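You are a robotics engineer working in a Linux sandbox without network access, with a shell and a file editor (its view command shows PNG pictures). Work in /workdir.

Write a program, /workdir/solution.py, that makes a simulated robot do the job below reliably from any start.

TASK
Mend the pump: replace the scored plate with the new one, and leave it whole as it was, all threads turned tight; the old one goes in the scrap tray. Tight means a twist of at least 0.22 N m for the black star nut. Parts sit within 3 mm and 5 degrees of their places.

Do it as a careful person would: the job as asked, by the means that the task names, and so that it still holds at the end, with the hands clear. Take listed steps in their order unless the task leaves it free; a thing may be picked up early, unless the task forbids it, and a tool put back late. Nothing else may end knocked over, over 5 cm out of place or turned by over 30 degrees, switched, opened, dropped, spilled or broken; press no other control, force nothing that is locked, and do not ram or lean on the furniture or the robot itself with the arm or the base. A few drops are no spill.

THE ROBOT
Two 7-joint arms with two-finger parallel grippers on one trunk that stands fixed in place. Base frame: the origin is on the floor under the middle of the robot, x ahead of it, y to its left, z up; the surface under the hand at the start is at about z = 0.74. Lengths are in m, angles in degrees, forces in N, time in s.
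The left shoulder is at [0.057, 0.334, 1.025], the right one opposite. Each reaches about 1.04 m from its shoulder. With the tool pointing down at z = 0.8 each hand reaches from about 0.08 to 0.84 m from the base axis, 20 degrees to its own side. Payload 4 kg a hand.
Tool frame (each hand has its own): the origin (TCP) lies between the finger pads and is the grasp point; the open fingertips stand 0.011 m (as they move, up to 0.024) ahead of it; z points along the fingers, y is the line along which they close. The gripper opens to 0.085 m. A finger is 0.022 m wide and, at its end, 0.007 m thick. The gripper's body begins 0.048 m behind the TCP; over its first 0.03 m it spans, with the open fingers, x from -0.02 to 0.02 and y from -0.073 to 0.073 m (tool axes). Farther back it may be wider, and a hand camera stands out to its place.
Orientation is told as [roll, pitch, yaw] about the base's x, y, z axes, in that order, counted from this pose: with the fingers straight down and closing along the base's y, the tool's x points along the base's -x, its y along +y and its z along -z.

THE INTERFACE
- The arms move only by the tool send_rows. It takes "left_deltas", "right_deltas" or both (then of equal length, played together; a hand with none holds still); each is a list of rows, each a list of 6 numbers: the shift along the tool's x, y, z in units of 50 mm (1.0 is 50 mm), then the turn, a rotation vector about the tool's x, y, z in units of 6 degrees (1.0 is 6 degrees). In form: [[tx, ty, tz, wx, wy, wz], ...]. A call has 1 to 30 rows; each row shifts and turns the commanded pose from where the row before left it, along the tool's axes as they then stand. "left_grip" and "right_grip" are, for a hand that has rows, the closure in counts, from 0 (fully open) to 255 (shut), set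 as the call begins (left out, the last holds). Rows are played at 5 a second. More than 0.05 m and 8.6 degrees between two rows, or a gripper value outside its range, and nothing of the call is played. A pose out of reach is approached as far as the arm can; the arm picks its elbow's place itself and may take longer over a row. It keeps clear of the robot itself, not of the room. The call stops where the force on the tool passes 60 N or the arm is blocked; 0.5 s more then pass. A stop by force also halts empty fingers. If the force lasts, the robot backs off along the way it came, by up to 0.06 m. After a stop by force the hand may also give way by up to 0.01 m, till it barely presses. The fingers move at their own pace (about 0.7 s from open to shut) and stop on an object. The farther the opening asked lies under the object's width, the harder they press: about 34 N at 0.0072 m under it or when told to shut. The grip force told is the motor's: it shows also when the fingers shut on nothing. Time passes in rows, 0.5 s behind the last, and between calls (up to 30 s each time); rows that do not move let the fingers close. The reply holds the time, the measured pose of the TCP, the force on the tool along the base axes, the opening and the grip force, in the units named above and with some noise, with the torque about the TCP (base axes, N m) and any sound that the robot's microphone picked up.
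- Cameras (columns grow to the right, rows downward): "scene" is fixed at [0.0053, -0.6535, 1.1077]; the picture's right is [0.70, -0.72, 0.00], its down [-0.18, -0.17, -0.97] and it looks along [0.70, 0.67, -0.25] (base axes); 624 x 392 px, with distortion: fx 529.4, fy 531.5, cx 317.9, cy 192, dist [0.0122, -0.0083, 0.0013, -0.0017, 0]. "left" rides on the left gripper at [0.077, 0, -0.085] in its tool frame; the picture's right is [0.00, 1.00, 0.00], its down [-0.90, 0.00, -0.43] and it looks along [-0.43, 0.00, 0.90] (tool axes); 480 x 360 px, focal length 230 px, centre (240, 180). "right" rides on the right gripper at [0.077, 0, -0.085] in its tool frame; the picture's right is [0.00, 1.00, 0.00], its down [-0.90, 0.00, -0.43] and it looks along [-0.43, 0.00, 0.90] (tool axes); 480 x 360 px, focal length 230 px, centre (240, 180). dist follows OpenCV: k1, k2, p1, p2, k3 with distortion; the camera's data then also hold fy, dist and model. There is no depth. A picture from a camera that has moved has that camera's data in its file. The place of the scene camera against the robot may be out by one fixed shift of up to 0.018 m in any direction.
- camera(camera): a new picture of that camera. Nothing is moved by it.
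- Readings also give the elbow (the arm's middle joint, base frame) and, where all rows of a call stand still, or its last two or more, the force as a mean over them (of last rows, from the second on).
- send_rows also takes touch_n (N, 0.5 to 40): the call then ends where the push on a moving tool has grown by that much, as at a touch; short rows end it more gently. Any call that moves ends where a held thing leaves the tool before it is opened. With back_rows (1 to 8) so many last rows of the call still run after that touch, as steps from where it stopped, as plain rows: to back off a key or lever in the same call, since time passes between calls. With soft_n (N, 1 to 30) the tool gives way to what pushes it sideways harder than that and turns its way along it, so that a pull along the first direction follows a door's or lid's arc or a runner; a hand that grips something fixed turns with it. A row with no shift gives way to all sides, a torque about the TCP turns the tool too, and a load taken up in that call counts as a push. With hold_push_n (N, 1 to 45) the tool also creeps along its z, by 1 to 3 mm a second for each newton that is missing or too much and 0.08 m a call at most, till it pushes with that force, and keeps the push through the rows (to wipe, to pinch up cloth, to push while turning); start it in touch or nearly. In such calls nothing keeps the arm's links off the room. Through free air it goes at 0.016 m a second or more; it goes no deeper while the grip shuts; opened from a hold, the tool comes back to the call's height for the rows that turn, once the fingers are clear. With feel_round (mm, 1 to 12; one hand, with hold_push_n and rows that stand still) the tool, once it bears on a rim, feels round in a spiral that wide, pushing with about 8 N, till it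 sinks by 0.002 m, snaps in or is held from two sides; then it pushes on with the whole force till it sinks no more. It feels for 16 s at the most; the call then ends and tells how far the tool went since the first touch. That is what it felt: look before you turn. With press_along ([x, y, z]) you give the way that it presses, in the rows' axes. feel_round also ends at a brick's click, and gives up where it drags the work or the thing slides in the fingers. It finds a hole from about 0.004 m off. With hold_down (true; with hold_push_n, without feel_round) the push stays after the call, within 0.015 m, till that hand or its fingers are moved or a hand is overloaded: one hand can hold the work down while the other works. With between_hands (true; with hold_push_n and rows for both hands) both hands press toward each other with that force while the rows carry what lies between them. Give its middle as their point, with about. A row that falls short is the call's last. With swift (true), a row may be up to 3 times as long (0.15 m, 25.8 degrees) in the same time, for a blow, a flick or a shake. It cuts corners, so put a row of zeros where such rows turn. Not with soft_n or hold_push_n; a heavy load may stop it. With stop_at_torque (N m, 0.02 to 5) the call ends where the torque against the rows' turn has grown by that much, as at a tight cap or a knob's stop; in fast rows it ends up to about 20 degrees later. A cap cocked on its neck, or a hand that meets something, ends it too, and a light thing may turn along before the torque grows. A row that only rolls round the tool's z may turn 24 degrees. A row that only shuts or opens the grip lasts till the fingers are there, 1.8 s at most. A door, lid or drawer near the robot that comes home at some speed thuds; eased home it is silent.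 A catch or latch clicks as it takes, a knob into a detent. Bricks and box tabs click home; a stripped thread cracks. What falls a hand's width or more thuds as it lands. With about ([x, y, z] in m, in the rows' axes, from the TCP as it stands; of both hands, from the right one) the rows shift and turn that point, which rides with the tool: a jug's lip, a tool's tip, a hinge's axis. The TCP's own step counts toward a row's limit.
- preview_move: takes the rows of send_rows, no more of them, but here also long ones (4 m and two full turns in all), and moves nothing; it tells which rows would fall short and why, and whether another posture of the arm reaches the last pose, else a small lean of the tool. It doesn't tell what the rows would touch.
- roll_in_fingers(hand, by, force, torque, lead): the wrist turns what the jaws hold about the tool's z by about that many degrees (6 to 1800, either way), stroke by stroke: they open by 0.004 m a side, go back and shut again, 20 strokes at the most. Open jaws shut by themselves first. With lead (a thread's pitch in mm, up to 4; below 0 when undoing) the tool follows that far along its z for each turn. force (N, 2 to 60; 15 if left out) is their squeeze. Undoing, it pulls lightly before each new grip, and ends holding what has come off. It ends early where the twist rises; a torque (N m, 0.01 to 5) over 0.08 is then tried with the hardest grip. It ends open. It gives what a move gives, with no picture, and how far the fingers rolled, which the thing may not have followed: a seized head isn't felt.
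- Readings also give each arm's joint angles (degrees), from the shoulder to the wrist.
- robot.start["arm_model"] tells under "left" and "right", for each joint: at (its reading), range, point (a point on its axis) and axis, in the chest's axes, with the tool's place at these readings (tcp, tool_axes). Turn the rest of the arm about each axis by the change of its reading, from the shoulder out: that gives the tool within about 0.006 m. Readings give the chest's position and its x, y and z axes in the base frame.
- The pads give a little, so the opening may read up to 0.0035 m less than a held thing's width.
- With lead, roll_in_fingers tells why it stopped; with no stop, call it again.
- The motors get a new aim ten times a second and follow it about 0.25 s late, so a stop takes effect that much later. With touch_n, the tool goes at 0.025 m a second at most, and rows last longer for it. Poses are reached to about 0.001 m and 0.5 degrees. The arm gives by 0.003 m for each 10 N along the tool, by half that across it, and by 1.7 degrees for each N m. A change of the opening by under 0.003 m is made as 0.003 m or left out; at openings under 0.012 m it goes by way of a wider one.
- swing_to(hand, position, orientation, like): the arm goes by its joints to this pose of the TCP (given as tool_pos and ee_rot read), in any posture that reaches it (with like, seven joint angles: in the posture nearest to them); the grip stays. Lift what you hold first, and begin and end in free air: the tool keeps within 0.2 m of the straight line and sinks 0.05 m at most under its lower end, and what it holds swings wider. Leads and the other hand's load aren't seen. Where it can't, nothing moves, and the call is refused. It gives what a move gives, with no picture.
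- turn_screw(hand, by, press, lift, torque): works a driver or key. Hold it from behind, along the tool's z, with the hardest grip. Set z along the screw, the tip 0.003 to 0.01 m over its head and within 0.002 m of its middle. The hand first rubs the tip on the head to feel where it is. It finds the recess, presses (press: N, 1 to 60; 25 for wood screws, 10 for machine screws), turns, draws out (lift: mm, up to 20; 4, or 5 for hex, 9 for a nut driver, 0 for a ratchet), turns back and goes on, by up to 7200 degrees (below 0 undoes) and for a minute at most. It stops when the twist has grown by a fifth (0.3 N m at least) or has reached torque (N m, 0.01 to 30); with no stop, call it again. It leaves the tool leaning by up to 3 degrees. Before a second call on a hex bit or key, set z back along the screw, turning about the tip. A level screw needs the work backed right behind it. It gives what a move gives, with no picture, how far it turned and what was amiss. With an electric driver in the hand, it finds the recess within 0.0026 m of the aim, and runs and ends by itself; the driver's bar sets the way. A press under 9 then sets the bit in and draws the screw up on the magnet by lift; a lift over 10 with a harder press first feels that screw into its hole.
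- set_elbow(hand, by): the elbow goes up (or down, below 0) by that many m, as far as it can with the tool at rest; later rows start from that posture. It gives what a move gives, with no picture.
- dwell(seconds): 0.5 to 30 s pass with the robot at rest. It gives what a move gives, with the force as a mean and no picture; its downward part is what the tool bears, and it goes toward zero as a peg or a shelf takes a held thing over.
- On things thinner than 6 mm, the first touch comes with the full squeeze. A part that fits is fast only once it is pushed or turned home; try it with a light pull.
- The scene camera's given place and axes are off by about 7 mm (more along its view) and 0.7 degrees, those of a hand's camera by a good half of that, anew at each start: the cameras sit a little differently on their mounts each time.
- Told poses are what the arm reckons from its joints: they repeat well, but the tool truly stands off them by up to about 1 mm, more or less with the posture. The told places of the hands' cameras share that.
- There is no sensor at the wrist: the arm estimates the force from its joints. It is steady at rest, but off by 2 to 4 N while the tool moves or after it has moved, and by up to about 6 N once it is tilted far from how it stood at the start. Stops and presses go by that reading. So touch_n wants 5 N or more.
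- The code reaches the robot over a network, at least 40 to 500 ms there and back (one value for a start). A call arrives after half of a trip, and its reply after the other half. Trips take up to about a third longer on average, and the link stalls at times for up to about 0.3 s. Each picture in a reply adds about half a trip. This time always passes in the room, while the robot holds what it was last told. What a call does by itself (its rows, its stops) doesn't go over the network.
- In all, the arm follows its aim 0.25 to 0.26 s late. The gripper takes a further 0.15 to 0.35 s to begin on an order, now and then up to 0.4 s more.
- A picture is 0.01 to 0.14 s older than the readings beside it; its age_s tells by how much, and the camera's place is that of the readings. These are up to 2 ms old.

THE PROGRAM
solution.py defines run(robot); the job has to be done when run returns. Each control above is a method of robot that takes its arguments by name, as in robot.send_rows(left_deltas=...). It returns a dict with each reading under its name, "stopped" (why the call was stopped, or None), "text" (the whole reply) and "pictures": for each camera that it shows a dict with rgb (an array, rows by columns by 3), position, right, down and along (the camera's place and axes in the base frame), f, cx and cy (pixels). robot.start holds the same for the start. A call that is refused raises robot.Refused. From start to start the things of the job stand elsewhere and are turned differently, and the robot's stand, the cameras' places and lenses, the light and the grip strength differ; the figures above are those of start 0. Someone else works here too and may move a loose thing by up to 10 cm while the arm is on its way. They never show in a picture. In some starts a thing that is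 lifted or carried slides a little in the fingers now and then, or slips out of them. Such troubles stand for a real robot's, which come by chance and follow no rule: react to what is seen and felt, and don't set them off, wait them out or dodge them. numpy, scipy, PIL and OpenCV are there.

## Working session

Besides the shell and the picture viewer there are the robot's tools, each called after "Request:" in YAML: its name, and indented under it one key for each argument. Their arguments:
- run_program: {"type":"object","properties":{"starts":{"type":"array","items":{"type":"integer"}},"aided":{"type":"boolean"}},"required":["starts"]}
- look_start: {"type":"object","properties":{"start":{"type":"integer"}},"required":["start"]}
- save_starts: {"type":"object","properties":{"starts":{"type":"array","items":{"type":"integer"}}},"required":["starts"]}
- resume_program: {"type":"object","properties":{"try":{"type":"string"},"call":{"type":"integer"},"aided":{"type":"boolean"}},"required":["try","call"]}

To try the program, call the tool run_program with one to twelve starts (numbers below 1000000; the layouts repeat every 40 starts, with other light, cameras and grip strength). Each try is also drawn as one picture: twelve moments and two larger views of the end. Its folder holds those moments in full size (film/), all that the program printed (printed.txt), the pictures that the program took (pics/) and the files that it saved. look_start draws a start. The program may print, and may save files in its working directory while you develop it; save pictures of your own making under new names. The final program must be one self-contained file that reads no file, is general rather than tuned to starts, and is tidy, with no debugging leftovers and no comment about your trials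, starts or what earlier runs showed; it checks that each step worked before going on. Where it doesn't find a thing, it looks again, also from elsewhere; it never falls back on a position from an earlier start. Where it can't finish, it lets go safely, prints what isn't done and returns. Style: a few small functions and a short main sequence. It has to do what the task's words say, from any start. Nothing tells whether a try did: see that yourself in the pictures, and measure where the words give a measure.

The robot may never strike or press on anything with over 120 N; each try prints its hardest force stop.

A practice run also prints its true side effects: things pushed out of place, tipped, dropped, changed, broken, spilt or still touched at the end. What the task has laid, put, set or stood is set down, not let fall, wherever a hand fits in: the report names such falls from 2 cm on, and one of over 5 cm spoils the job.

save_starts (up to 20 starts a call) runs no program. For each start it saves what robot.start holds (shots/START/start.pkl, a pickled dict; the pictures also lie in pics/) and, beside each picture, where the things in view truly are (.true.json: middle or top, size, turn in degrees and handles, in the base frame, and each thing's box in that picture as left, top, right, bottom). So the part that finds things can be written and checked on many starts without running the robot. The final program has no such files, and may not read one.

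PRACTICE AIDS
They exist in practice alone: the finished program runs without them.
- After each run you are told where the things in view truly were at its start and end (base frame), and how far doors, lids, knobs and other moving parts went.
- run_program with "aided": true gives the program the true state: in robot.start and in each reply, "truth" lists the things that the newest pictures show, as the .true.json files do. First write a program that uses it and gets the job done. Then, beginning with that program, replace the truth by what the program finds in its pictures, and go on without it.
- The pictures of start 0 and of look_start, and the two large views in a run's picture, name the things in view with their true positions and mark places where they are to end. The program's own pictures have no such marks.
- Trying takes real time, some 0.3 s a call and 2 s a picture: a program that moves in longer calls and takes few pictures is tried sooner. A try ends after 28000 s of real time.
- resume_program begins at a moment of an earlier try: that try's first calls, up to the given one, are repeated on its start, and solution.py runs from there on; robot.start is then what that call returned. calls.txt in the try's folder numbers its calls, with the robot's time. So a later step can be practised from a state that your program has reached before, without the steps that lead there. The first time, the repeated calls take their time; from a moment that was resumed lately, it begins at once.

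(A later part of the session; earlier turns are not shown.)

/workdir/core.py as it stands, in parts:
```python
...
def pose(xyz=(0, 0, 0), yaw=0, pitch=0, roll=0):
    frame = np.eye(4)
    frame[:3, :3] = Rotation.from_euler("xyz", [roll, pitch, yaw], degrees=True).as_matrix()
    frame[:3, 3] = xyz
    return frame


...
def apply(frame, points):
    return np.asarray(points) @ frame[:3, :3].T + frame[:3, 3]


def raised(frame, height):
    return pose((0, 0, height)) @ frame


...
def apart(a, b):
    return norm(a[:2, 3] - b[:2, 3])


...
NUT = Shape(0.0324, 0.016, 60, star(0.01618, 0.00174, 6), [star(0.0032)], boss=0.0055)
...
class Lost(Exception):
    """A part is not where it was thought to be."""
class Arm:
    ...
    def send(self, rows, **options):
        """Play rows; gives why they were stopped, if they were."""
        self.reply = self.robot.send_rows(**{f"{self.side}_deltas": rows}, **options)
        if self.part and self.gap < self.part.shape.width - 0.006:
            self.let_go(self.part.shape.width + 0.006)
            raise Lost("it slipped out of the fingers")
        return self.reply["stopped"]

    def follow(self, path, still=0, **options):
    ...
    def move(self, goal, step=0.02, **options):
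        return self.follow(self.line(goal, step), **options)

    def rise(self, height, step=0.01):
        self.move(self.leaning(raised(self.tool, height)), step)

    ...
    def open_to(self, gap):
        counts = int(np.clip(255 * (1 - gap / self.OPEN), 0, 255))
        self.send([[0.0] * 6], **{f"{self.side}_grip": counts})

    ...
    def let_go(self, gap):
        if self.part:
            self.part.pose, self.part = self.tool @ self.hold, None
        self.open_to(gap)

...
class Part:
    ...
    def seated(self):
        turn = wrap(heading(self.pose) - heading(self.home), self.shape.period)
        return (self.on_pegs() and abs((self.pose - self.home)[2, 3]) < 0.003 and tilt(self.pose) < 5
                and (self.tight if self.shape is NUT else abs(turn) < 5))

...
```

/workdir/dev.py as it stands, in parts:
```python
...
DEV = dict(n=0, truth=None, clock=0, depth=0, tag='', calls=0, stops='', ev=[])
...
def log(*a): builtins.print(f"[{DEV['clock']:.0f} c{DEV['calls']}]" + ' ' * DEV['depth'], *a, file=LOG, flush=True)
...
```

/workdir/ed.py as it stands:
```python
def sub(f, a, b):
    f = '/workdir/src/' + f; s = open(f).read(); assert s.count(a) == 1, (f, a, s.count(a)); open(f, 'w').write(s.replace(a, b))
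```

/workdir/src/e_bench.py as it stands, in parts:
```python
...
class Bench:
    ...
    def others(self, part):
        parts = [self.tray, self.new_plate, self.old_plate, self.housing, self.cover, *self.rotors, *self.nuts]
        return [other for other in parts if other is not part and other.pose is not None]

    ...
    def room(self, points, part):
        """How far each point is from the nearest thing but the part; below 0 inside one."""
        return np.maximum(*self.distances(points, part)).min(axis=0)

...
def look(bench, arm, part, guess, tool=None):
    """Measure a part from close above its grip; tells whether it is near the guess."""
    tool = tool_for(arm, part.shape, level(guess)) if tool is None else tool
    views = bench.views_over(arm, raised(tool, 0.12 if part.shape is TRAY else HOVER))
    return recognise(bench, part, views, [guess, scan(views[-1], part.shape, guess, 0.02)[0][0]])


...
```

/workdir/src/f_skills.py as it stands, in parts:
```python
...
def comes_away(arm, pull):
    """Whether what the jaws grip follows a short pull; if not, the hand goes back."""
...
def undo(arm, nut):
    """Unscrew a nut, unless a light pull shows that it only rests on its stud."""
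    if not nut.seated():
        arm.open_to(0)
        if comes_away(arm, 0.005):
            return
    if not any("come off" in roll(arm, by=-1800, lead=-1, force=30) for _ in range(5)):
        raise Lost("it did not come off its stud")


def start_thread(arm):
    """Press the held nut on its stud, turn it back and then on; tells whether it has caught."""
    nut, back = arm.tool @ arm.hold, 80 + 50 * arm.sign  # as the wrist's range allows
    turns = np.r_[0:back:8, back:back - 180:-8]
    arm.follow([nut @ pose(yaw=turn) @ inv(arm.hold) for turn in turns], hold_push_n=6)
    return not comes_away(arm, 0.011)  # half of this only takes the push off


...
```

```bash
cd /workdir && cat src/e_bench.py && cat build.sh && cat ed.py && ls src
```

```text
# ---------------------------------------------------------------- the bench and what lies on it

PLATE_TOP, HOUSING_TOP, COVER_TOP, NUT_TOP = TABLE + np.array([0.085, 0.103, 0.115, 0.131])
ROTOR_TOP, STUD_TOP, TRAY_FLOOR = TABLE + np.array([0.102, 0.123, 0.004])
# Things as upright boxes: the middle's x and y, half the length and width, and the height.
PUMP_BOXES = [(0.025, 0, 0.102, 0.058, 0.013), (0, 0, 0.066, 0.038, 0.052), (0, 0, 0.062, 0.027, 0.075),
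              (0.095, 0, 0.032, 0.02, 0.055), (0, 0, 0.01, 0.05, 0.07),
              (0.05, 0, 0.005, 0.005, 0.123), (-0.05, 0, 0.005, 0.005, 0.123),
              (0.017, 0, 0.006, 0.006, 0.102), (-0.017, 0, 0.006, 0.006, 0.102)]
TRAY_BOXES = [(0, 0, 0.085, 0.055, 0.004), (0, 0.054, 0.085, 0.002, 0.03), (0, -0.054, 0.085, 0.002, 0.03),
              (0.084, 0, 0.002, 0.055, 0.03), (-0.084, 0, 0.002, 0.055, 0.03)]
# Tool places for a look over the bench, for the left arm: position, yaw and pitch.
STATIONS = [((0.63, 0.06, 1.0), 0, -15), ((0.63, 0.28, 1.0), 0, -15), ((0.47, 0.08, 0.97), 0, 15),
            ((0.47, 0.36, 0.97), 0, 15), ((0.7, 0.2, 0.97), 90, 0), ((0.62, 0.42, 0.97), 60, 0)]
HOVER = 0.04
LOOSE = PLATE_TOP - 0.02  # a part whose top is lower is not on the pump


@dataclass(eq=False)
class Part:
    name: str
    shape: Shape
    warmth: tuple = (-0.55, 0.35)
    least: float = 0.5       # the share of its edges that has to be seen
    pose: np.ndarray = None
    inverted: bool = False   # a nut with its boss up
    tight: bool = True       # a nut that has not been left loose
    home: np.ndarray = None  # its pose in the whole pump
    arm: Arm = None          # the arm that fits it there

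    def fit(self, views, guess, slack):
        """Its pose near a guess, and how sure that is by edges and colour: 1 is enough."""
        frame, share = fit_shape(views, self.shape, guess, slack)
        alike = self.warmth[0] < warmth(views[-1], self.shape, frame) < self.warmth[1]
        return frame, alike * share / self.least

    def boxes(self):
        if self.shape is TRAY:
            return [(level(self.pose), *box) for box in TRAY_BOXES]
        return [(level(self.pose), 0, 0, *self.shape.rim[:, :2].max(axis=0), self.pose[2, 3] - TABLE)]

    def on_pegs(self):
        """Whether it is on the studs or shaft where it belongs."""
        return (self.home is not None and apart(self.pose, self.home) < 0.004 and tilt(self.pose) < 8
                and self.pose[2, 3] > self.home[2, 3] - 0.004 and not self.inverted)

    def seated(self):
        turn = wrap(heading(self.pose) - heading(self.home), self.shape.period)
        return (self.on_pegs() and abs((self.pose - self.home)[2, 3]) < 0.003 and tilt(self.pose) < 5
                and (self.tight if self.shape is NUT else abs(turn) < 5))

    def on_table(self):
        return self.pose[2, 3] < TABLE + self.shape.height + 0.003 and tilt(self.pose) < 4


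def turns_of(arm, shape, frame):
    """The like-looking turns of a part's frame, the handiest for an arm first."""
    frames = [frame @ pose(yaw=turn) for turn in np.arange(0, 360, shape.period)]
    return sorted(frames, key=lambda turned: abs(wrap(heading(turned) - 70 * arm.sign)))


def grip_on(shape):
    """The tool's pose in a part's frame, with the fingertips just above the part's foot."""
    return pose((0, 0, 0.003 - shape.height + fingertip(shape.width))) @ DOWN


def tool_for(arm, shape, frame):
    return turns_of(arm, shape, frame)[0] @ grip_on(shape)


class Bench:
    """What is known of the things on the table, and the moves of the hands among them."""

    def __init__(self, robot):
        self.arms = [Arm(robot, "left"), Arm(robot, "right")]
        self.pump = None
        self.tray = Part("scrap tray", TRAY, (0.7, 4), 0.4)
        self.new_plate = Part("new plate", PLATE)
        self.old_plate = Part("scored plate", PLATE, (0.35, 1.25))
        self.housing = Part("rotor housing", HOUSING)
        self.cover = Part("clear cover", COVER)
        self.rotors = [Part("rotor", ROTOR, (-3, -0.45)) for _ in range(2)]
        self.nuts = [Part("star nut", NUT) for _ in range(2)]

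    def others(self, part):
        parts = [self.tray, self.new_plate, self.old_plate, self.housing, self.cover, *self.rotors, *self.nuts]
        return [other for other in parts if other is not part and other.pose is not None]

    def other_arm(self, arm):
        return self.arms[arm is self.arms[0]]

    def nearest_arm(self, frame):
        return self.arms[int(frame[1, 3] < 0)]

    def reaches(self, arm, frame):
        return (arm.stretch(pose(frame[:3, 3] + [0, 0, 0.03]) @ DOWN) < arm.REACH
                and apart(frame, self.other_arm(arm).rest) > 0.27)

    def boxes(self, part):
        pump = [] if self.pump is None else [(self.pump, *box) for box in PUMP_BOXES]
        return pump + [box for other in self.others(part) for box in other.boxes()]

    def distances(self, points, part):
        """How far points are beside, and how far above, the table and each thing but the part."""
        beside, above = [np.full(len(points), -1.0)], [points[:, 2] - TABLE]
        for frame, x, y, length, width, height in self.boxes(part):
            outside = abs(apply(inv(frame), points)[:, :2] - [x, y]) - [length, width]
            beside.append(norm(np.maximum(outside, 0), axis=1) + np.minimum(outside.max(axis=1), 0))
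            above.append(points[:, 2] - TABLE - height)
        return np.array(beside), np.array(above)

    def room(self, points, part):
        """How far each point is from the nearest thing but the part; below 0 inside one."""
        return np.maximum(*self.distances(points, part)).min(axis=0)

    def elbow_room(self, part, frame):
        """How far a part would be beside the nearest thing, seen from above."""
        return self.distances(apply(frame, part.shape.rim[::3, :3]), part)[0][1:].min()

    def behind_pump(self, points):
        """How far points reach into the space where the leaflet leans."""
        return np.max(points[:, 0] - self.pump[0, 3] - 0.08 - 0.5 * (points[:, 2] - TABLE), initial=0)

    def clear_height(self, points, tool, part):
        """The least height of a tool at which the points that it carries clear everything."""
        beside, above = self.distances(apply(tool, points), part)
        return tool[2, 3] + np.max(0.012 - above[beside < 0.018])

    def route(self, arm, goal):
        """Poses from a hand to a goal, over what is in its way."""
        points = hand_points(arm.gap)
        if arm.part:
            points = np.vstack([points, apply(arm.hold, arm.part.shape.foot[::3, :3])])
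        path = arm.line(goal, 0.025)
        places = np.array([tool[:3, 3] for tool in path])
        needed = np.array([self.clear_height(points, tool, arm.part) for tool in path])
        needed[[0, -1]] = np.maximum(needed, places[:, 2])[[0, -1]]
        heights = np.max(needed - 1.2 * norm(places[:, None, :2] - places[:, :2], axis=2), axis=1)
        heights = np.maximum(heights, min(places[[0, -1], 2]))
        path = [raised(tool, height - tool[2, 3]) for tool, height in zip(path, heights)] + [goal]
        return [arm.tool] + [arm.leaning(tool) for tool in path]

    def travel(self, arm, goal):
        """Take a hand to a goal, once the other hand is out of its way."""
        other = self.other_arm(arm)
        if apart(other.tool, other.rest) > 0.03 and goal is not arm.rest:
            self.travel(other, other.rest)
        arm.point_down()
        arm.tuck_elbow()
        if arm.elbow_out():  # it may only come in once the hand has moved
            arm.follow(self.route(arm, goal)[:8])
        for attempt in range(4):
            arm.tuck_elbow()
            if arm.follow(self.route(arm, goal)):
                arm.rise(0.03)
            elif norm((arm.tool - goal)[:3, 3]) < 0.008:
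                return
            elif attempt == 1:
                arm.unwind()
        raise Failed(f"the {arm.side} hand could not get where it had to")

    def views_over(self, arm, tool):
        """Two views for a close look: from a little aside, then from the pose or as near as is safe."""
        arm.open_to(arm.OPEN)
        aside = (arm.shoulder - tool[:3, 3]) * [1, 1, 0]
        views = []
        for stop in (pose(0.05 * aside / norm(aside) + [0, 0, 0.04]) @ tool, tool):
            lack = self.clear_height(hand_points(arm.OPEN), arm.leaning(stop), None) - stop[2, 3]
            self.travel(arm, raised(stop, max(0, lack)))
            views.append(arm.view())
        return views

    def tour(self, near):
        """Views of the bench, beginning with those closest to a place."""
        first = self.nearest_arm(near)
        for arm in (first, self.other_arm(first)):
            stops = [pose((x, y * arm.sign, z), yaw * arm.sign, pitch) @ DOWN for (x, y, z), yaw, pitch in STATIONS]
            for tool in sorted(stops, key=lambda stop: apart(stop, near)):
                self.travel(arm, tool)
                arm.open_to(arm.OPEN)
                yield arm.view()

    def free_spot(self, part, arms, refused):
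        """A roomy place on the table in front of the pump that the given arms reach."""
        front = pose((*self.pump[:2, 3], TABLE + part.shape.height))
        handy = front @ pose((-0.2, 0.14 * np.mean([arm.sign for arm in arms]), 0))
        spots = [front @ pose((x, y, 0), 90) for x in np.arange(-0.29, -0.06, 0.02) for y in np.arange(-0.4, 0.41, 0.02)]
        spots = [spot for spot in spots if all(self.reaches(arm, raised(spot, 0.1)) for arm in arms)
                 and all(apart(spot, other) > 0.08 for other in refused)]
        return max(spots, key=lambda spot: min(self.elbow_room(part, spot), 0.06) - 0.08 * apart(spot, handy))


# ---------------------------------------------------------------- finding the parts

def unclaimed(bench, part, frame):
    """Whether a part could be at a pose: not where another thing is, and the tray only on the table."""
    if part is bench.tray and (tilt(frame) > 4 or abs(frame[2, 3] - TABLE - TRAY.height) > 0.008):
        return False
    return np.median(bench.room(apply(frame, part.shape.core), part)) > 0


def recognise(bench, part, views, guesses):
    """Fit a part to close views from some guesses, and note its pose if it is there."""
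    fits = []
    for guess in guesses:
        if tilt(guess) < 8:
            fits.append(part.fit(views, level(guess), LEVEL))
        for seen in (views[-1:], views, views):
            guess, sure = part.fit(seen, guess, FREE)
        fits.append((guess, 0.88 * sure))
    for frame, sure in sorted(fits, key=lambda fit: -fit[1]):
        loose_slab = part.shape.outline is SLAB and frame[2, 3] < LOOSE
        if sure > 1 and unclaimed(bench, part, frame) and not (loose_slab and slab_kind(views, frame) is not part.shape):
            part.pose, part.inverted = frame, part.shape is NUT and shows_boss(views[-1], frame)
            return True
    return False


def look(bench, arm, part, guess, tool=None):
    """Measure a part from close above its grip; tells whether it is near the guess."""
    tool = tool_for(arm, part.shape, level(guess)) if tool is None else tool
    views = bench.views_over(arm, raised(tool, 0.12 if part.shape is TRAY else HOVER))
    return recognise(bench, part, views, [guess, scan(views[-1], part.shape, guess, 0.02)[0][0]])


def inspect(bench, part, place):
    """Look from several sides for a part that lies, leans or stands near a place."""
    arm = bench.nearest_arm(place)
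    top = bench.clear_height(edge(star(0.04))[:, :3], place, part) + 0.025
    middle, rise = (*place[:2, 3], (TABLE + top) / 2), (top - TABLE) / 2
    for yaw in (60, 0, 120, 180, 240):
        tool = pose((*place[:2, 3], top + 0.06), yaw * arm.sign) @ DOWN @ pose((0.04, 0, 0))
        if yaw > 120 and bench.behind_pump(apply(tool, hand_points(arm.OPEN))):
            continue
        views = bench.views_over(arm, tool)
        for slopes in ((0, 15), (30, 45, 65, 90)):
            found = [scan(views[-1], part.shape, plane, max(0.045, rise))[0] for slope in slopes
                     for plane in leaning_planes(middle, slope, views[-1].eye, 0.045, rise)]
            found = [frame for frame, _ in sorted(found, key=lambda hit: -hit[1]) if unclaimed(bench, part, frame)]
            if recognise(bench, part, views, found[:25]):
                return True
    return False


def sightings(view, part, top):
    """Where a view shows something like a part, level with its top at a height; the likeliest first."""
    fits = [part.fit([view], guess, FLAT) for guess, _ in scan(view, part.shape, view.facing(top), 0.3, 8)]
    return [frame for frame, sure in sorted(fits, key=lambda fit: -fit[1]) if sure > 1.15]


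def flat_on_table(bench, view, part):
    return [frame for frame in sightings(view, part, TABLE + part.shape.height)
            if on_table(view, part.shape, frame) and unclaimed(bench, part, frame) and frame[0, 3] < 0.9]


def strangers(bench, view, part):
    """Places where a view shows something on the table that no known thing explains."""
    known = np.zeros(view.rgb.shape[:2], np.uint8)
    for frame, x, y, length, width, height in bench.boxes(part):
        corners = apply(frame, [(x + a * length, y + b * width, 0) for a, b in product((-1, 1), (-1, 1))])
        corners = np.vstack([corners * [1, 1, 0] + [0, 0, z] for z in (TABLE, TABLE + height)])
        cv2.fillConvexPoly(known, cv2.convexHull(view.project(corners).astype(np.int32)), 1)
    rays = np.dstack([*(np.indices(known.shape)[::-1] - view.centre[:, None, None]) / view.focal, np.ones(known.shape)])
    rays = rays @ view.eye[:3, :3].T
    ground = view.eye[:3, 3] + rays * (TABLE + 0.012 - view.eye[2, 3]) / np.minimum(rays[..., 2:], -0.1)
    odd = ~view.is_table(cv2.blur(view.rgb, (3, 3))) & (cv2.dilate(known, np.ones((7, 7))) == 0) | ~view.shows(ground)
    count, labels = cv2.connectedComponents(cv2.morphologyEx(odd.astype(np.uint8), cv2.MORPH_OPEN, np.ones((3, 3))))
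    patches = [ground[labels == label] for label in range(1, count)]
    return [pose(patch.mean(axis=0)) for patch in patches
            if 50 < len(patch) and view.shows(patch).all() and patch[:, 0].max() < 0.88]


def follow_knocked(bench, view, part):
    """Keep track of the other parts on the table, which a falling one may have pushed."""
    for other in bench.others(part):
        in_view = view.shows(apply(other.pose, 1.5 * other.shape.rim[:, :3])).all()
        if other.on_table() and in_view and other.fit([view], other.pose, FLAT)[1] < 1:
            near = [frame for frame in flat_on_table(bench, view, other) if apart(frame, other.pose) < 0.12
                    and (other.shape.outline is not SLAB or slab_kind([view], frame) is other.shape)]
            other.pose = near[0] if near else other.pose


def hiding_places(bench, part):
    """Places on the pump, in the tray and on other parts, where a fallen part is hard to make out."""
    places = [bench.pump @ pose((x, 0, 0)) for x in (0, -0.05, 0.05, 0.11)]
    return places + [other.pose @ pose((x, 0, 0)) for other in bench.others(part) if other.pose[2, 3] < LOOSE
                     for x in ((-0.04, 0.04) if other is bench.tray else (0,))]


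def nearest(places, near, count):
    """Some distinct places, the nearest first."""
    chosen = []
    for place in sorted(places, key=lambda place: apart(place, near)):
        if all(apart(place, other) > 0.03 for other in chosen):
            chosen.append(place)
    return chosen[:count]


def search(bench, part, near):
    """Find a part: flat on the table, or else in any pose wherever it could have fallen."""
    seen = []
    for view in bench.tour(near):
        follow_knocked(bench, view, part)
        if any(look(bench, bench.nearest_arm(frame), part, frame) for frame in flat_on_table(bench, view, part)[:2]):
            return
        seen += strangers(bench, view, part)
    hidden = nearest(hiding_places(bench, part), near, 12)
    likely = [place for place in hidden if apart(place, near) < 0.02]
    if not any(inspect(bench, part, place) for place in likely + nearest(seen, near, 6) + hidden[len(likely):]):
        raise Failed(f"the {part.name} was not found")


def find(bench, part, arm):
    """Make sure where a part is."""
    if not look(bench, arm, part, part.pose):
        search(bench, part, part.pose)


def measure_pump(bench, guesses):
    """Find the pump's pose by a close look at both nuts; gives the arm that looked."""
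    def between(a, b):
        return pose((a + b)[:3, 3] / 2, np.degrees(np.arctan2(*(a - b)[1::-1, 3])))
    middle = between(*sorted(guesses, key=lambda guess: guess[1, 3]))
    arm = bench.arms[0] if bench.reaches(bench.arms[0], middle) else bench.nearest_arm(middle)
    views = bench.views_over(arm, raised(turns_of(arm, PLATE, middle)[0], 0.045) @ DOWN)
    fits = [bench.nuts[0].fit(views, scan(views[-1], NUT, guess, 0.012)[0][0], LEVEL) for guess in guesses]
    frames = sorted((frame for frame, sure in fits if sure > 1), key=lambda frame: frame[1, 3])
    if len(frames) == 2 and abs(apart(*frames) - 0.1) < 0.002:
        bench.pump = between(*frames)
        for nut, frame in zip(bench.nuts, frames):
            nut.pose = nut.home = frame
            nut.arm = arm if bench.reaches(arm, raised(frame, 0.01)) else bench.nearest_arm(frame)
        return arm


def find_pump(bench):
    for view in bench.tour(pose((0.65, 0.05, 0))):
        for pair in combinations(sightings(view, bench.nuts[0], NUT_TOP), 2):
            arm = abs(apart(*pair) - 0.1) < 0.006 and measure_pump(bench, pair)
            if arm:
                return arm
    raise Failed("the pump was not found")


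def survey(bench):
    """Learn how the cameras sit, and where everything is."""
    for arm in bench.arms:
        for spot in (arm.rest, pose((0, -0.15 * arm.sign, 0)) @ arm.rest):
            bench.travel(arm, spot)
            if arm.calibrate():
                break
        else:
            raise Failed(f"the {arm.side} camera does not show the fingers")
    arm = find_pump(bench)
    for part, top in ((bench.old_plate, PLATE_TOP), (bench.housing, HOUSING_TOP), (bench.cover, COVER_TOP)):
        part.pose = part.home = raised(bench.pump, top - NUT_TOP)
        part.arm = arm
    bench.new_plate.home, bench.new_plate.arm = bench.old_plate.home, arm
    search(bench, bench.new_plate, pose((0, 0.2, 0)) @ bench.pump)
    search(bench, bench.tray, pose((0, -0.3, 0)) @ bench.pump)


def find_rotors(bench):
    """Look at the bared rotors, and put first the one that has room for the jaws."""
    arm = bench.housing.arm
    for height in (0.045, 0.07):
        views = bench.views_over(arm, raised(tool_for(arm, COVER, bench.cover.home), height))
        for rotor, along in zip(bench.rotors, (0.017, -0.017)):
            guess, _ = scan(views[-1], ROTOR, bench.pump @ pose((along, 0, ROTOR_TOP - NUT_TOP)), 0.004)[0]
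            frame, sure = rotor.fit(views, guess, LEVEL)
            if sure > 1:
                rotor.pose, rotor.home, rotor.arm = frame, frame, arm
        if all(rotor.arm for rotor in bench.rotors):
            bench.rotors.sort(key=lambda rotor: abs(wrap(heading(rotor.pose) - heading(bench.pump), 90)))
            return
    raise Failed("a rotor was not found on its shaft")
#!/bin/bash
# ./build.sh [extra files appended]
cd /workdir; cat src/*.py > core.py; cat core.py "$@" > solution.py; python3 -c "import solution"
def sub(f, a, b):
    f = '/workdir/src/' + f; s = open(f).read(); assert s.count(a) == 1, (f, a, s.count(a)); open(f, 'w').write(s.replace(a, b))
a_geom.py
b_vision.py
c_hand.py
d_arm.py
e_bench.py
f_skills.py
```

```bash
cd /workdir && cat src/d_arm.py && cat dev_nut.py && cat x_soft.py && cat dev.py
```

```text
# ---------------------------------------------------------------- the arms

class Failed(Exception):
    """The job cannot be finished."""


class Lost(Exception):
    """A part is not where it was thought to be."""


class Arm:
    OPEN = 0.0853
    REACH = 0.731  # from the shoulder to the wrist
    WRIST = 0.31   # from the wrist to the tool's origin

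    def __init__(self, robot, side):
        self.robot, self.side, self.reply = robot, side, robot.start
        self.sign = 1 if side == "left" else -1
        self.shoulder = np.array([0.057, 0.334 * self.sign, 1.025])
        self.rest = pose((0.36, 0.39 * self.sign, 0.87), 25 * self.sign) @ DOWN
        self.mount = MOUNT
        self.part = self.hold = None  # what the jaws hold, and its pose in the tool's frame

    def reading(self, name):
        return np.array(self.reply[f"{self.side}_{name}"], float)

    @property
    def tool(self):
        return pose(self.reading("tool_pos"), *self.reading("ee_rot")[::-1]) @ DOWN

    @property
    def gap(self):
        return float(self.reading("finger_gap"))

    def stretch(self, tool):
        return norm(apply(tool, (0, 0, -self.WRIST)) - self.shoulder)

    def leaning(self, tool):
        """The pose with the wrist tipped toward the shoulder as far as the reach demands."""
        axis = tool[:3, :3].T @ np.cross(tool[:3, 3] - self.shoulder, [0, 0, 1])
        for angle in np.radians(np.arange(0, 35, 0.5)):
            leant = tool @ twist((0, 0, 0), axis / norm(axis) * angle)
            if self.stretch(leant) <= self.REACH:
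                break
        return leant

    def numbers(self, tool, near):
        """A pose as x, y, z, its lean about x and y, and its yaw counted from near."""
        turn = Rotation.from_matrix((tool @ DOWN)[:3, :3])
        yaw = 2 * np.degrees(np.arctan2(*turn.as_quat()[2:]))
        lean = (turn * Rotation.from_euler("z", -yaw, degrees=True)).as_rotvec(degrees=True)
        return np.array([*tool[:3, 3], *lean[:2], near + wrap(yaw - near)])

    def line(self, goal, step):
        """Poses from here to a goal, turning the way that the last joint allows."""
        start = self.numbers(self.tool, self.sign * (150 - self.reading("joint angles")[6]))
        end = self.numbers(goal, self.sign * 120)
        count = int(max(norm((end - start)[:3]) / step, norm((end - start)[3:]) / 7)) + 2
        return [twist(n[:3], np.radians([*n[3:5], 0])) @ pose(yaw=n[5]) @ DOWN for n in np.linspace(start, end, count)]

    def send(self, rows, **options):
        """Play rows; gives why they were stopped, if they were."""
        self.reply = self.robot.send_rows(**{f"{self.side}_deltas": rows}, **options)
        if self.part and self.gap < self.part.shape.width - 0.006:
            self.let_go(self.part.shape.width + 0.006)
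            raise Lost("it slipped out of the fingers")
        return self.reply["stopped"]

    def follow(self, path, still=0, **options):
        rows = []
        for before, after in zip(path, path[1:]):
            step = inv(before) @ after
            row = np.r_[step[:3, 3] / 0.05, Rotation.from_matrix(step[:3, :3]).as_rotvec(degrees=True) / 6]
            pieces = int(max(norm(row[:3]) / 0.95, norm(row[3:]) / 1.4)) + 1
            rows += [(row / pieces).tolist()] * pieces
        rows += [[0.0] * 6] * still
        for first in range(0, len(rows), 30):
            stopped = self.send(rows[first:first + 30], **options)
            if stopped:
                return stopped

    def move(self, goal, step=0.02, **options):
        return self.follow(self.line(goal, step), **options)

    def rise(self, height, step=0.01):
        self.move(self.leaning(raised(self.tool, height)), step)

    def feel_to(self, goal, force=8, **options):
        """Go slowly toward a goal until something is touched; gives the height left."""
        self.move(self.leaning(goal), 0.005, touch_n=force, **options)
        return (self.tool - goal)[2, 3]

    def back_off(self, way):
        self.move(self.leaning(self.tool @ pose((0, 0, -way))), 0.01)

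    def point_down(self):
        """Draw back a hand that points sideways and turn it down, which brings its elbow in."""
        if tilt(self.tool) > 60:
            *place, _, _, yaw = self.numbers(self.tool @ pose((0, 0, -0.1)), 0)
            self.move(pose(place, yaw) @ DOWN)

    def elbow_out(self):
        """Whether the elbow has swung out sideways, where it would meet the room."""
        line = apply(self.tool, (0, 0, -self.WRIST)) - self.shoulder
        side = np.cross(line, [0, 0, 1])
        elbow = self.reading("elbow") - self.shoulder
        return abs(elbow @ side) > 0.7 * elbow @ np.cross(side, line) / norm(line)

    def tuck_elbow(self):
        """Raise an elbow that is out, but not so far that it passes over the shoulder."""
        lift = min(0.3, 1.42 - self.reading("elbow")[2])
        if self.elbow_out() and lift > 0.01:
            self.reply = self.robot.set_elbow(hand=self.side, by=lift)

    def unwind(self):
        """Swing back into the usual posture, high over the bench, when a joint is at its end."""
        self.rise(max(0, 0.98 - self.tool[2, 3]))
        self.reply = self.robot.swing_to(hand=self.side, position=[0.52, 0.22 * self.sign, 1.0],
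                                         orientation=[0, 0, 60 * self.sign], like=[0, 30, 0, 80, 0, 70, 90])

    def open_to(self, gap):
        counts = int(np.clip(255 * (1 - gap / self.OPEN), 0, 255))
        self.send([[0.0] * 6], **{f"{self.side}_grip": counts})

    def shut_on(self, part, hold):
        """Shut the jaws; tells whether they hold the part, and opens them a little if not."""
        self.open_to(0)
        if abs(self.gap - part.shape.width - 0.001) < 0.0045:
            self.part, self.hold = part, hold
        else:
            self.open_to(max(self.gap, part.shape.width) + 0.008)
        return self.part is part

    def let_go(self, gap):
        if self.part:
            self.part.pose, self.part = self.tool @ self.hold, None
        self.open_to(gap)

    def picture(self):
        self.send([[0.0] * 6] * 2)
        return self.robot.camera(camera=self.side)["pictures"][self.side]

    def view(self):
        picture = self.picture()
        return View(picture, self.tool, self.mount, self.gap)

    def calibrate(self):
        shots = []
        for gap in (0.032, 0.054, self.OPEN):
            self.open_to(gap)
            shots.append((self.picture(), self.gap))
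        self.mount, share = fit_mount(shots)
        return share > 0.7


# ---- stress test of the thread start
import random
_roll2 = roll
def roll(arm, **o):
    if o['by'] > 0:
        if DEV.get('rolled'): return ''
        DEV['rolled'] = 1; o['by'] = 300
    return _roll2(arm, **o)
_lower2 = lower
def lower(arm, goal, stages=()):
    if len(stages) and DEV.get('inj'):
        a = random.uniform(0, 6.28); d = DEV['inj'] * np.array([np.cos(a), np.sin(a), 0]); log('INJECT', d * 1e3)
        arm.hold = inv(arm.tool) @ pose(d) @ arm.tool @ arm.hold
    return _lower2(arm, goal, stages)
def _run(robot):
    bench = Bench(robot)
    survey(bench)
    nut = bench.nuts[int(bench.pump[1, 3] * 1000) % 2]
    if bench.nuts[0].arm.side == 'right': nut = bench.nuts[0]
    for k in range(9):
        take_off(bench, nut)
        DEV['rolled'] = 0; DEV['inj'] = (0, 0, 0.001, 0, 0.002, 0, 0.0015, 0, 0.003)[k]
        def done():
            DEV['inj'] = 0
            return nut.on_pegs() and not nut.arm.part
        handle(bench, nut, nut.arm, seat, done)
    clear_hands(bench)


MODE = 'plain'
def run(robot):
    np.set_printoptions(suppress=True, precision=1, linewidth=250)
    arm = Arm(robot, 'left')
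    def show(tag):
        print(tag, arm.tool[:3, 3] * 1e3, arm.reading('ee_rot'), 'F', arm.reading('wrist_force'), 'gap', round(arm.gap * 1e3, 1), str(arm.reply['stopped'] or '')[:50])
    show('start')
    o = dict(hold_push_n=6) if MODE == 'plain' else dict(hold_push_n=6, soft_n=4)
    for by in (-64, -64, 64, 64, 48):
        arm.send([[0, 0, 0, 0, 0, np.sign(by) * 8 / 6]] * (abs(by) // 8), **o); show(by)
    grip = arm.tool
    arm.follow([grip, raised(grip, 0.011)], still=5); show('pull')


# ======================= DEV WRAPPER (not in the final program) =======================
import pickle, functools, traceback, builtins
np.set_printoptions(suppress=True, precision=1, linewidth=250)
DEV = dict(n=0, truth=None, clock=0, depth=0, tag='', calls=0, stops='', ev=[])
LOG = open('log.txt', 'w')
def log(*a): builtins.print(f"[{DEV['clock']:.0f} c{DEV['calls']}]" + ' ' * DEV['depth'], *a, file=LOG, flush=True)
def print(*a): log('PRINT', *a); builtins.print(*a)
def fmt(T): return 'None' if T is None else f"{T[:3,3]*1e3} y{heading(T):.1f} t{tilt(T):.1f}"
KEY = {'scrap tray': 'scrap tray', 'new plate': 'new plate', 'scored plate': 'scored plate', 'rotor housing': 'steel', 'clear cover': 'clear', 'rotor': 'blue rotor', 'star nut': 'nut'}
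def vs_truth(part, T):
    c = [t for t in DEV['truth'] or [] if KEY[part.name] in t['name'] and 'centre' in t]
    if not c or T is None: return ''
    t = min(c, key=lambda t: norm(np.array(t['centre']) - T[:3, 3]))
    return f"err{(T[:3,3]-np.array(t['centre'])-[0,0,part.shape.height/2])*1e3}" + (f" TRUETILT {t['tilt']}" if t['tilt'] else '')
class Spy:
    def __init__(s, r): s._r = r; s.start = r.start; s.Refused = r.Refused
    def __getattr__(s, name):
        f = getattr(s._r, name)
        def g(**kw):
            rep = f(**kw); DEV['calls'] += 1
            DEV['clock'] = rep.get('clock', DEV['clock'])
            if rep.get('truth'): DEV['truth'] = rep['truth']
            extra = {k: v for k, v in rep.items() if not k.startswith(('left', 'right', 'chest', 'text', 'truth', 'pictures', 'clock', 'stops so', 'hardest')) and v}
            if rep.get('stops so far', DEV['stops']) != DEV['stops']: DEV['stops'] = rep['stops so far']; log('  ** FORCE STOP', DEV['stops'])
            quiet = list(extra) == ['stopped'] and 'changed by as much' in extra['stopped']
            if (extra and name != 'camera' and not quiet) or name == 'set_elbow': log('  *', name, {k: v for k, v in kw.items() if 'deltas' not in k}, extra)
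            return rep
        return g
def trace(owner, name, before=None, after=None):
    f = getattr(owner, name) if owner else globals()[name]
    @functools.wraps(f)
    def g(*a, **k):
        if before: log(name, before(*a, **k)); DEV['depth'] += 1
        try:
            r = f(*a, **k)
        except (Lost, Failed) as e:
            if not getattr(e, 'told', 0): log('!!', name, repr(e)); e.told = 1
            raise
        finally:
            if before: DEV['depth'] -= 1
        if after:
            m = after(r, *a, **k)
            if m is not None: log('>', name, m)
        return r
    if owner: setattr(owner, name, g)
    else: globals()[name] = g
_view = Arm.view
def view(arm):
    v = _view(arm); DEV['n'] += 1; v.n = DEV['n']
    pickle.dump(dict(rgb=v.rgb.astype(np.uint8), f=v.focal, tool=v.tool, mount=arm.mount, gap=v.gap, truth=DEV['truth'], side=arm.side, hold=arm.hold if arm.part else None, part=arm.part and arm.part.name, tag=DEV['tag']), open(f"v{v.n:03d}.pkl", 'wb'))
    return v
Arm.view = view
_fs = fit_shape
def fit_shape(views, shape, frame, slack):
    r = _fs(views, shape, frame, slack); DEV['fit'] = r; return r
def _m(r, part, views, guess, slack):
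    DEV.setdefault('sures', []).append(round(float(r[1]), 2))
trace(Part, 'fit', after=_m)
trace(Arm, 'calibrate', after=lambda r, a: f"{a.side} {r} {(a.mount-MOUNT)[:3,3]*1e3} {Rotation.from_matrix((a.mount@inv(MOUNT))[:3,:3]).as_rotvec(degrees=True)}")
trace(None, 'fit_mount', after=lambda r, s: f"share {r[1]:.2f}")
trace(None, 'search', lambda b, p, n: p.name, lambda r, b, p, n: f"{fmt(p.pose)} inv{int(p.inverted)} {vs_truth(p, p.pose)}")
trace(None, 'inspect', lambda b, p, pl: f"{p.name} {fmt(pl)}", lambda r, b, p, pl: r)
trace(None, 'look', after=lambda r, b, a, p, g, t=None: f"{a.side} {p.name} {r} v{DEV['n']} {fmt(p.pose if r else g)} inv{int(p.inverted)} sure {DEV['ev']} {vs_truth(p, p.pose if r else g)}")
_rec = recognise
def recognise(*a):
    DEV['sures'] = []; r = _rec(*a); DEV['ev'] = np.round(DEV['sures'][:8], 2).tolist(); return r
def _tv(r, b, a, g):
    e = a.reading('elbow'); q = a.reading('joint angles')
    if abs(e[1]) > 0.53 or abs(q[[0, 2, 4]]).max() > 165: return f"ELBOW {a.side} {e*1e3} q{q.round()} at {fmt(a.tool)}"
trace(Bench, 'travel', after=_tv)
trace(Arm, 'unwind', lambda a: f"{a.side} {a.reading('joint angles')}", lambda r, a: f"{a.reading('joint angles')}")
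trace(None, 'measure_pump', after=lambda r, b, g: f"{r and r.side} {fmt(b.pump)} {DEV['sures'][-2:]}")
trace(None, 'find_rotors', after=lambda r, b: f"{[fmt(r.pose) for r in b.rotors]} {DEV['sures'][-2:]}")
trace(None, 'handle', lambda b, p, a, d, done: f"{p.name} {a.side} {d and d.__name__}")
trace(None, 'fetch')
trace(None, 'drag', lambda b, a, p: f"{a.side} {fmt(p.pose)}", lambda r, b, a, p: fmt(p.pose))
trace(None, 'turn_over', lambda b, a: a.side, lambda r, b, a: r.side)
trace(None, 'pick', lambda b, a, p, t, g: f"{a.side} grip {(inv(p.pose)@t)[:3,3]*1e3} y{heading(t@DOWN):.0f} open {g*1e3:.0f}", lambda r, b, a, p, t, g: f"gap {a.gap*1e3:.1f}")
trace(None, 'look_in_hand', after=lambda r, a: f"v{DEV['n']} {DEV['sures'][-2:]} gap {a.gap*1e3:.1f} {fmt(DOWN @ a.hold)}")
trace(None, 'lower', after=lambda r, a, g, *f: f"above {r*1e3:.1f} off {(a.tool@a.hold-g)[:2,3]*1e3} yaw {wrap(heading(a.tool@a.hold)-heading(g)):.1f} F {a.reading('wrist_force')}")
trace(None, 'park', after=lambda r, b, a, t: fmt(a.tool))
trace(None, 'strangers', after=lambda r, b, v, p: f"v{v.n} {[(f[:2,3]*1e3).round().tolist() for f in r]}")
_run = run
def run(robot):
    try: _run(Spy(robot))
    except Exception: log(traceback.format_exc()); builtins.print(traceback.format_exc()[-400:])
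    log('END')
def _st(a): return f"z{a.tool[2,3]*1e3:.1f} xy{a.tool[:2,3]*1e3} rot{a.reading('ee_rot')} F{a.reading('wrist_force')} gap{a.gap*1e3:.1f} q7 {a.reading('joint angles')[6]:.0f}"
trace(None, 'start_thread', lambda a: f"{a.side} {_st(a)}", lambda r, a: f"CAUGHT {r} {_st(a)}")
trace(None, 'comes_away', lambda a, p: _st(a))
trace(None, 'roll', after=lambda r, a, **k: _st(a))
_follow = Arm.follow
def follow(a, path, still=0, **o):
    r = _follow(a, path, still, **o)
    if still == 5: log('PULLED', _st(a))
    return r
Arm.follow = follow
```

```bash
cd /workdir && cat src/a_geom.py && cat lg.sh && cat dev_inj.py && ls runs | tail -30
```

```text
"""Mend the pump: strip it, scrap the scored plate, fit the new one and rebuild it.

Poses are 4x4 matrices in the base frame. A part's frame lies in the middle of its
top face, with x along its length and y the line along which it is gripped.
Lengths are in m, angles in degrees.
"""
from dataclasses import dataclass
from itertools import combinations, product

import cv2
import numpy as np
from numpy.linalg import inv, norm
from scipy.spatial.transform import Rotation

TABLE = 0.74


# ---------------------------------------------------------------- geometry

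def pose(xyz=(0, 0, 0), yaw=0, pitch=0, roll=0):
    frame = np.eye(4)
    frame[:3, :3] = Rotation.from_euler("xyz", [roll, pitch, yaw], degrees=True).as_matrix()
    frame[:3, 3] = xyz
    return frame


def twist(shift, rotvec):
    frame = pose(shift)
    frame[:3, :3] = Rotation.from_rotvec(rotvec).as_matrix()
    return frame


def apply(frame, points):
    return np.asarray(points) @ frame[:3, :3].T + frame[:3, 3]


def raised(frame, height):
    return pose((0, 0, height)) @ frame


def level(frame):
    return pose(frame[:3, 3], heading(frame))


def heading(frame):
    return np.degrees(np.arctan2(frame[1, 0], frame[0, 0]))


def tilt(frame):
    return np.degrees(np.arccos(min(1, abs(frame[2, 2]))))


def apart(a, b):
    return norm(a[:2, 3] - b[:2, 3])


def wrap(angle, period=360):
    return (angle + period / 2) % period - period / 2


DOWN = pose(pitch=180)


# ---------------------------------------------------------------- shapes of the things

ROUND = np.exp(1j * np.linspace(0, 2 * np.pi, 360, endpoint=False) + 1e-3j)


def star(radius, wave=0, lobes=0, at=0):
    return at + ROUND * (radius + wave * (ROUND ** lobes).real)


def oblong(length, width, corner):
    return (np.sign(ROUND.real) * (length / 2 - corner)
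            + 1j * np.sign(ROUND.imag) * (width / 2 - corner) + corner * ROUND)


def edge(corners, spacing=0.002):
    """Evenly spaced points of a closed outline, each with its direction: rows of six."""
    ring = np.append(corners, corners[0])
    way = np.append(0, np.cumsum(abs(np.diff(ring))))
    count = max(12, int(way[-1] / spacing))
    marks = (np.arange(count) + 0.5) * way[-1] / count
    at = np.interp(marks, way, ring)
    along = np.interp(marks + 1e-4, way, ring) - at
    along /= abs(along)
    return np.c_[at.real, at.imag, 0 * marks, along.real, along.imag, 0 * marks]


@dataclass(eq=False)
class Shape:
    width: float   # between the jaws
    height: float
    period: float  # the turn after which it looks the same
    outline: np.ndarray
    holes: list
    boss: float = 0  # how much of the height is a narrower stem underneath

    def __post_init__(self):
        self.rim = edge(self.outline)
        self.foot = self.rim - [0, 0, self.height - self.boss, 0, 0, 0]
        self.top = np.vstack([self.rim] + [edge(hole) for hole in self.holes])
        self.radius = abs(self.outline).max()
        self.core = (self.rim + self.foot)[::4, :3] * [0.35, 0.35, 0.5]

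    def edges(self, eye):
        """The edges seen from a point of the part's frame: the top's, and the near foot."""
        facing = np.cross(eye - self.foot[:, :3], self.foot[:, 3:])[:, 2] > 0.15 * norm(eye)
        return np.vstack([self.top if eye[2] > 0.2 * norm(eye) else self.rim[facing], self.foot[facing]])


SLAB = oblong(0.1236, 0.0536, 0.02)
STUD_HOLES = [star(0.0036, at=x) for x in (-0.05, 0.05)]
SHAFT_HOLES = [star(0.0074, at=x) for x in (-0.017, 0.017)]
CHAMBER = np.array([p for p in np.roll(star(0.0216, at=0.017), 180) if p.real > 0])
PLATE = Shape(0.054, 0.010, 180, SLAB, STUD_HOLES + SHAFT_HOLES)
HOUSING = Shape(0.054, 0.018, 180, SLAB, STUD_HOLES + [np.append(CHAMBER, -CHAMBER)])
COVER = Shape(0.054, 0.012, 180, SLAB, STUD_HOLES)
ROTOR = Shape(0.0313, 0.017, 90, star(0.0159, -0.0036, 4), [oblong(0.0099, 0.0099, 1e-4) * 1j ** 0.5])
NUT = Shape(0.0324, 0.016, 60, star(0.01618, 0.00174, 6), [star(0.0032)], boss=0.0055)
TRAY = Shape(0.11, 0.03, 180, oblong(0.1686, 0.1086, 0.01), [])
#!/bin/bash
sed -e "s/, 'stopped in row.*//; s/\[ */[/g; s/\([^] ]\)  */\1 /g; s/; the commanded pose.*//; s/stopped in row [0-9]* //" runs/$1/log.txt | grep -v "changed by as much" | sed -e "s/ sure \[\([0-9.]*\), \([0-9.]*\), \([0-9.]*\), \([0-9.]*\)[^]]*\]/ s\1,\4/; s/ inv0//" | grep -v "strangers.*\[\]$\|set_elbow\|ELBOW.*at \[\(46\|47\|63\)\|fit_mount\|fingers rolled" | cut -c1-${2:-170}


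# ======================= injected slips (dev only) =======================
import random
INJ = dict(left=None, n=0, rng=None)
P_DROP = {'star nut': 0.6, 'rotor': 0.35}
_pick = pick
def pick(bench, arm, part, tool, gap):
    if INJ['rng'] is None: INJ['rng'] = random.Random(int(arm.mount[0, 3] * 1e8) + SEED)
    rng = INJ['rng']
    tries = part.__dict__.setdefault('drops', 0)
    INJ['left'] = rng.randint(5, 30) if tries < 2 and rng.random() < P_DROP.get(part.name, 0.25) * (0.5 if tries else 1) else None
    return _pick(bench, arm, part, tool, gap)
_send = Arm.send
def send(arm, rows, **o):
    if arm.part and INJ['left'] is not None and not o and any(any(r) for r in rows):
        k = INJ['left']
        if k < len(rows):
            INJ['left'] = None; arm.part.drops += 1
            if k: _send(arm, rows[:k])
            log('INJECT drop', arm.part.name, fmt(arm.tool @ arm.hold))
            w = arm.part.shape.width + 0.012
            arm.reply = arm.robot.send_rows(**{f'{arm.side}_deltas': rows[k:k + 4], f'{arm.side}_grip': int(255 * (1 - w / arm.OPEN))})
            arm.reply = arm.robot.dwell(seconds=0.5)
            if arm.part.on_pegs() and arm.tool[2, 3] - arm.part.pose[2, 3] < 0.03:
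                arm.part.pose = arm.tool @ arm.hold; arm.part = None
                raise Lost('injected, over its pegs')
            return _send(arm, [[0.0] * 6], **{f'{arm.side}_grip': 255})
        INJ['left'] -= len(rows)
    return _send(arm, rows, **o)
Arm.send = send
SEED = 3
040_start16
041_start1011
041_start2023
041_start25
041_start27
041_start28
041_start30
041_start31
041_start34
041_start35
041_start38
041_start39
041_start7
042_start3024
042_start3025
042_start3026
042_start3027
042_start3028
042_start3029
042_start3030
042_start3031
042_start3032
042_start3033
042_start3034
042_start3035
043_start3026
044_start3026
045_start3026
046_start3026
047_start3026
```

```bash
cd /workdir && cp -r src old/src_run042 && python3 - <<'E'
from ed import sub
sub('f_skills.py', '''    nut, back = arm.tool @ arm.hold, 80 + 50 * arm.sign  # as the wrist's range allows
    turns = np.r_[0:back:8, back:back - 180:-8]
    arm.follow([nut @ pose(yaw=turn) @ inv(arm.hold) for turn in turns], hold_push_n=6)
''', '''    back = 80 + 48 * arm.sign  # as the wrist's range allows
    for turn in (-back, 176):
        arm.send([[0, 0, 0, 0, 0, np.sign(turn) * 8 / 6]] * (abs(turn) // 8), hold_push_n=6, soft_n=4)
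''')
sub('f_skills.py', '''    if not nut.seated():
        arm.open_to(0)
        if comes_away(arm, 0.005):
            return
''', '''    was_seated, nut.tight = nut.seated(), False
    if not was_seated:
        arm.open_to(0)
        if comes_away(arm, 0.005):
            return
''')
E
grep -n "tight\b" src/*.py; sed -n 1,200p src/c_hand.py | head -5; grep -n "def scan" -A32 src/b_vision.py
```

```text
src/e_bench.py:29:    tight: bool = True       # a nut that has not been left loose
src/e_bench.py:52:                and (self.tight if self.shape is NUT else abs(turn) < 5))
src/f_skills.py:89:    was_seated, nut.tight = nut.seated(), False
src/f_skills.py:115:    nut.tight = reached > 0


# ---------------------------------------------------------------- the hand's own shape

MOUNT = pose((0.077, 0, -0.085), pitch=-25.39) @ pose(yaw=90)
124:def scan(view, shape, plane, extent, count=1):
125-    """The poses in a plane, within extent of its origin, where a shape's top matches best, with scores."""
126-    cell = max(0.001, extent / 200, shape.radius / 45)
127-    pad, half = int(shape.radius / cell) + 2, int(extent / cell)
128-    ticks = np.arange(-half - pad, half + pad + 1) * cell
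129-    grid = apply(plane, np.dstack([*np.meshgrid(ticks, ticks), np.zeros((len(ticks),) * 2)]))
130-    flat = cv2.GaussianBlur(view.sample(view.project(grid)), (0, 0), 0.7)
131-    slant = ((np.gradient(flat, axis=1) + 1j * np.gradient(flat, axis=0)) ** 2).sum(axis=2)
132-    slant *= view.shows(grid) / (abs(slant) + view.grain ** 2)
133-    slant = cv2.GaussianBlur(np.dstack([slant.real, slant.imag]).astype(np.float32), (0, 0), 0.8)
134-    turns = np.linspace(0, shape.period, int(np.radians(shape.period) * pad / 2.5), endpoint=False)
135-    points, normals = shape.top[:, :2] @ [1, 1j] / cell, shape.top[:, 3:5] @ [1j, -1]
136-    scores = []
137-    for spin in np.exp(1j * np.radians(turns)):
138-        at, doubled = np.round(points * spin) + pad * (1 + 1j), (normals * spin) ** 2
139-        stencil = np.zeros((2 * pad + 1, 2 * pad + 1, 2), np.float32)
140-        stencil[at.imag.astype(int), at.real.astype(int)] = np.c_[doubled.real, doubled.imag]
141-        scores.append(cv2.matchTemplate(slant, stencil, cv2.TM_CCORR))
142-    best, turn = np.max(scores, axis=0), turns[np.argmax(scores, axis=0)]
143-    found = []
144-    for _ in range(count):
145-        _, score, _, (column, row) = cv2.minMaxLoc(best)
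146-        found.append((plane @ pose(((column - half) * cell, (row - half) * cell, 0), turn[row, column]), score))
147-        cv2.circle(best, (column, row), int(0.7 * pad), -1e9, -1)
148-    return found
149-
150-
151-def leaning_planes(middle, slope, eye, extent, rise):
152-    """Planes of one slope that fill a box round a point, and whose face an eye can see."""
153-    sine, cosine = np.sin(np.radians(slope)), np.cos(np.radians(slope))
154-    span = extent * sine + rise * cosine
155-    for turn, shift in product(np.linspace(0, 360, 1 + int(18 * sine), endpoint=False), np.arange(-span, span, 0.011)):
156-        plane = pose(middle, turn, slope) @ pose((0, 0, shift))
```

```bash
cd /workdir && python3 - <<'E'
from ed import sub
sub('e_bench.py', '''        return False
    return np.median(bench.room(apply(frame, part.shape.core), part)) > 0
''', '''        return False
    if any(twin.name == part.name and norm((twin.pose - frame)[:3, 3]) < 0.025 for twin in bench.others(part)):
        return False
    return np.median(bench.room(apply(frame, part.shape.core), part)) > 0
''')
sub('e_bench.py', '''    """Find a part: flat on the table, or else in any pose wherever it could have fallen."""
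    seen = []
''', '''    """Find a part: a nut on its stud, flat on the table, or else in any pose wherever it could have fallen."""
    if part.shape is NUT and apart(near, part.home) < 0.05 and look(bench, part.arm, part, raised(part.home, 0.004)):
        return
    seen = []
''')
sub('e_bench.py', "if apart(place, near) < 0.02]", "if apart(place, near) < 0.035]")
E
./build.sh dev.py; cat runs/042_start3026/calls.txt | sed -n 420,445p | cut -c1-160; ls runs/042_start3026 | head -20
```

```text
420 1082.6 s send_rows
421 1082.8 s camera
422 1084.4 s send_rows
423 1085.7 s send_rows
424 1087.0 s send_rows
425 1088.5 s send_rows
426 1105.8 s send_rows
427 1113.5 s send_rows
428 1115.4 s send_rows
429 1117.2 s send_rows
430 1122.5 s send_rows
431 1127.2 s send_rows
432 1128.2 s send_rows
433 1129.2 s send_rows
434 1129.5 s camera
435 1132.4 s send_rows
436 1133.3 s send_rows
437 1134.4 s send_rows
438 1134.6 s camera
439 1138.9 s send_rows
440 1139.8 s send_rows
441 1140.9 s send_rows
442 1141.1 s camera
443 1145.4 s send_rows
444 1146.3 s send_rows
445 1147.4 s send_rows
calls.txt
film
film.png
pics
printed.txt
solution.py
```

```bash
cd /workdir && cat > dev_nut2.py <<'E'


_st2 = start_thread
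def start_thread(arm):
    DEV['k'] = DEV.get('k', 0) + 1
    if DEV['k'] == 2:
        log('INJECT squeezed off')
        arm.let_go(0.05)
        arm.rise(0.02)
        arm.move(pose((0.02, 0.015, 0)) @ arm.tool)
        for nut in DEV['bench'].nuts:
            if nut.pose[2, 3] > 0.85 and apart(nut.pose, arm.tool) < 0.04: nut.pose = pose((0.02, 0.015, 0)) @ nut.pose
        raise Lost('injected')
    return _st2(arm)
_survey2 = survey
def survey(bench):
    DEV['bench'] = bench
    _survey2(bench)
E
./build.sh dev.py dev_nut.py dev_nut2.py
```

```text
(no output)
```

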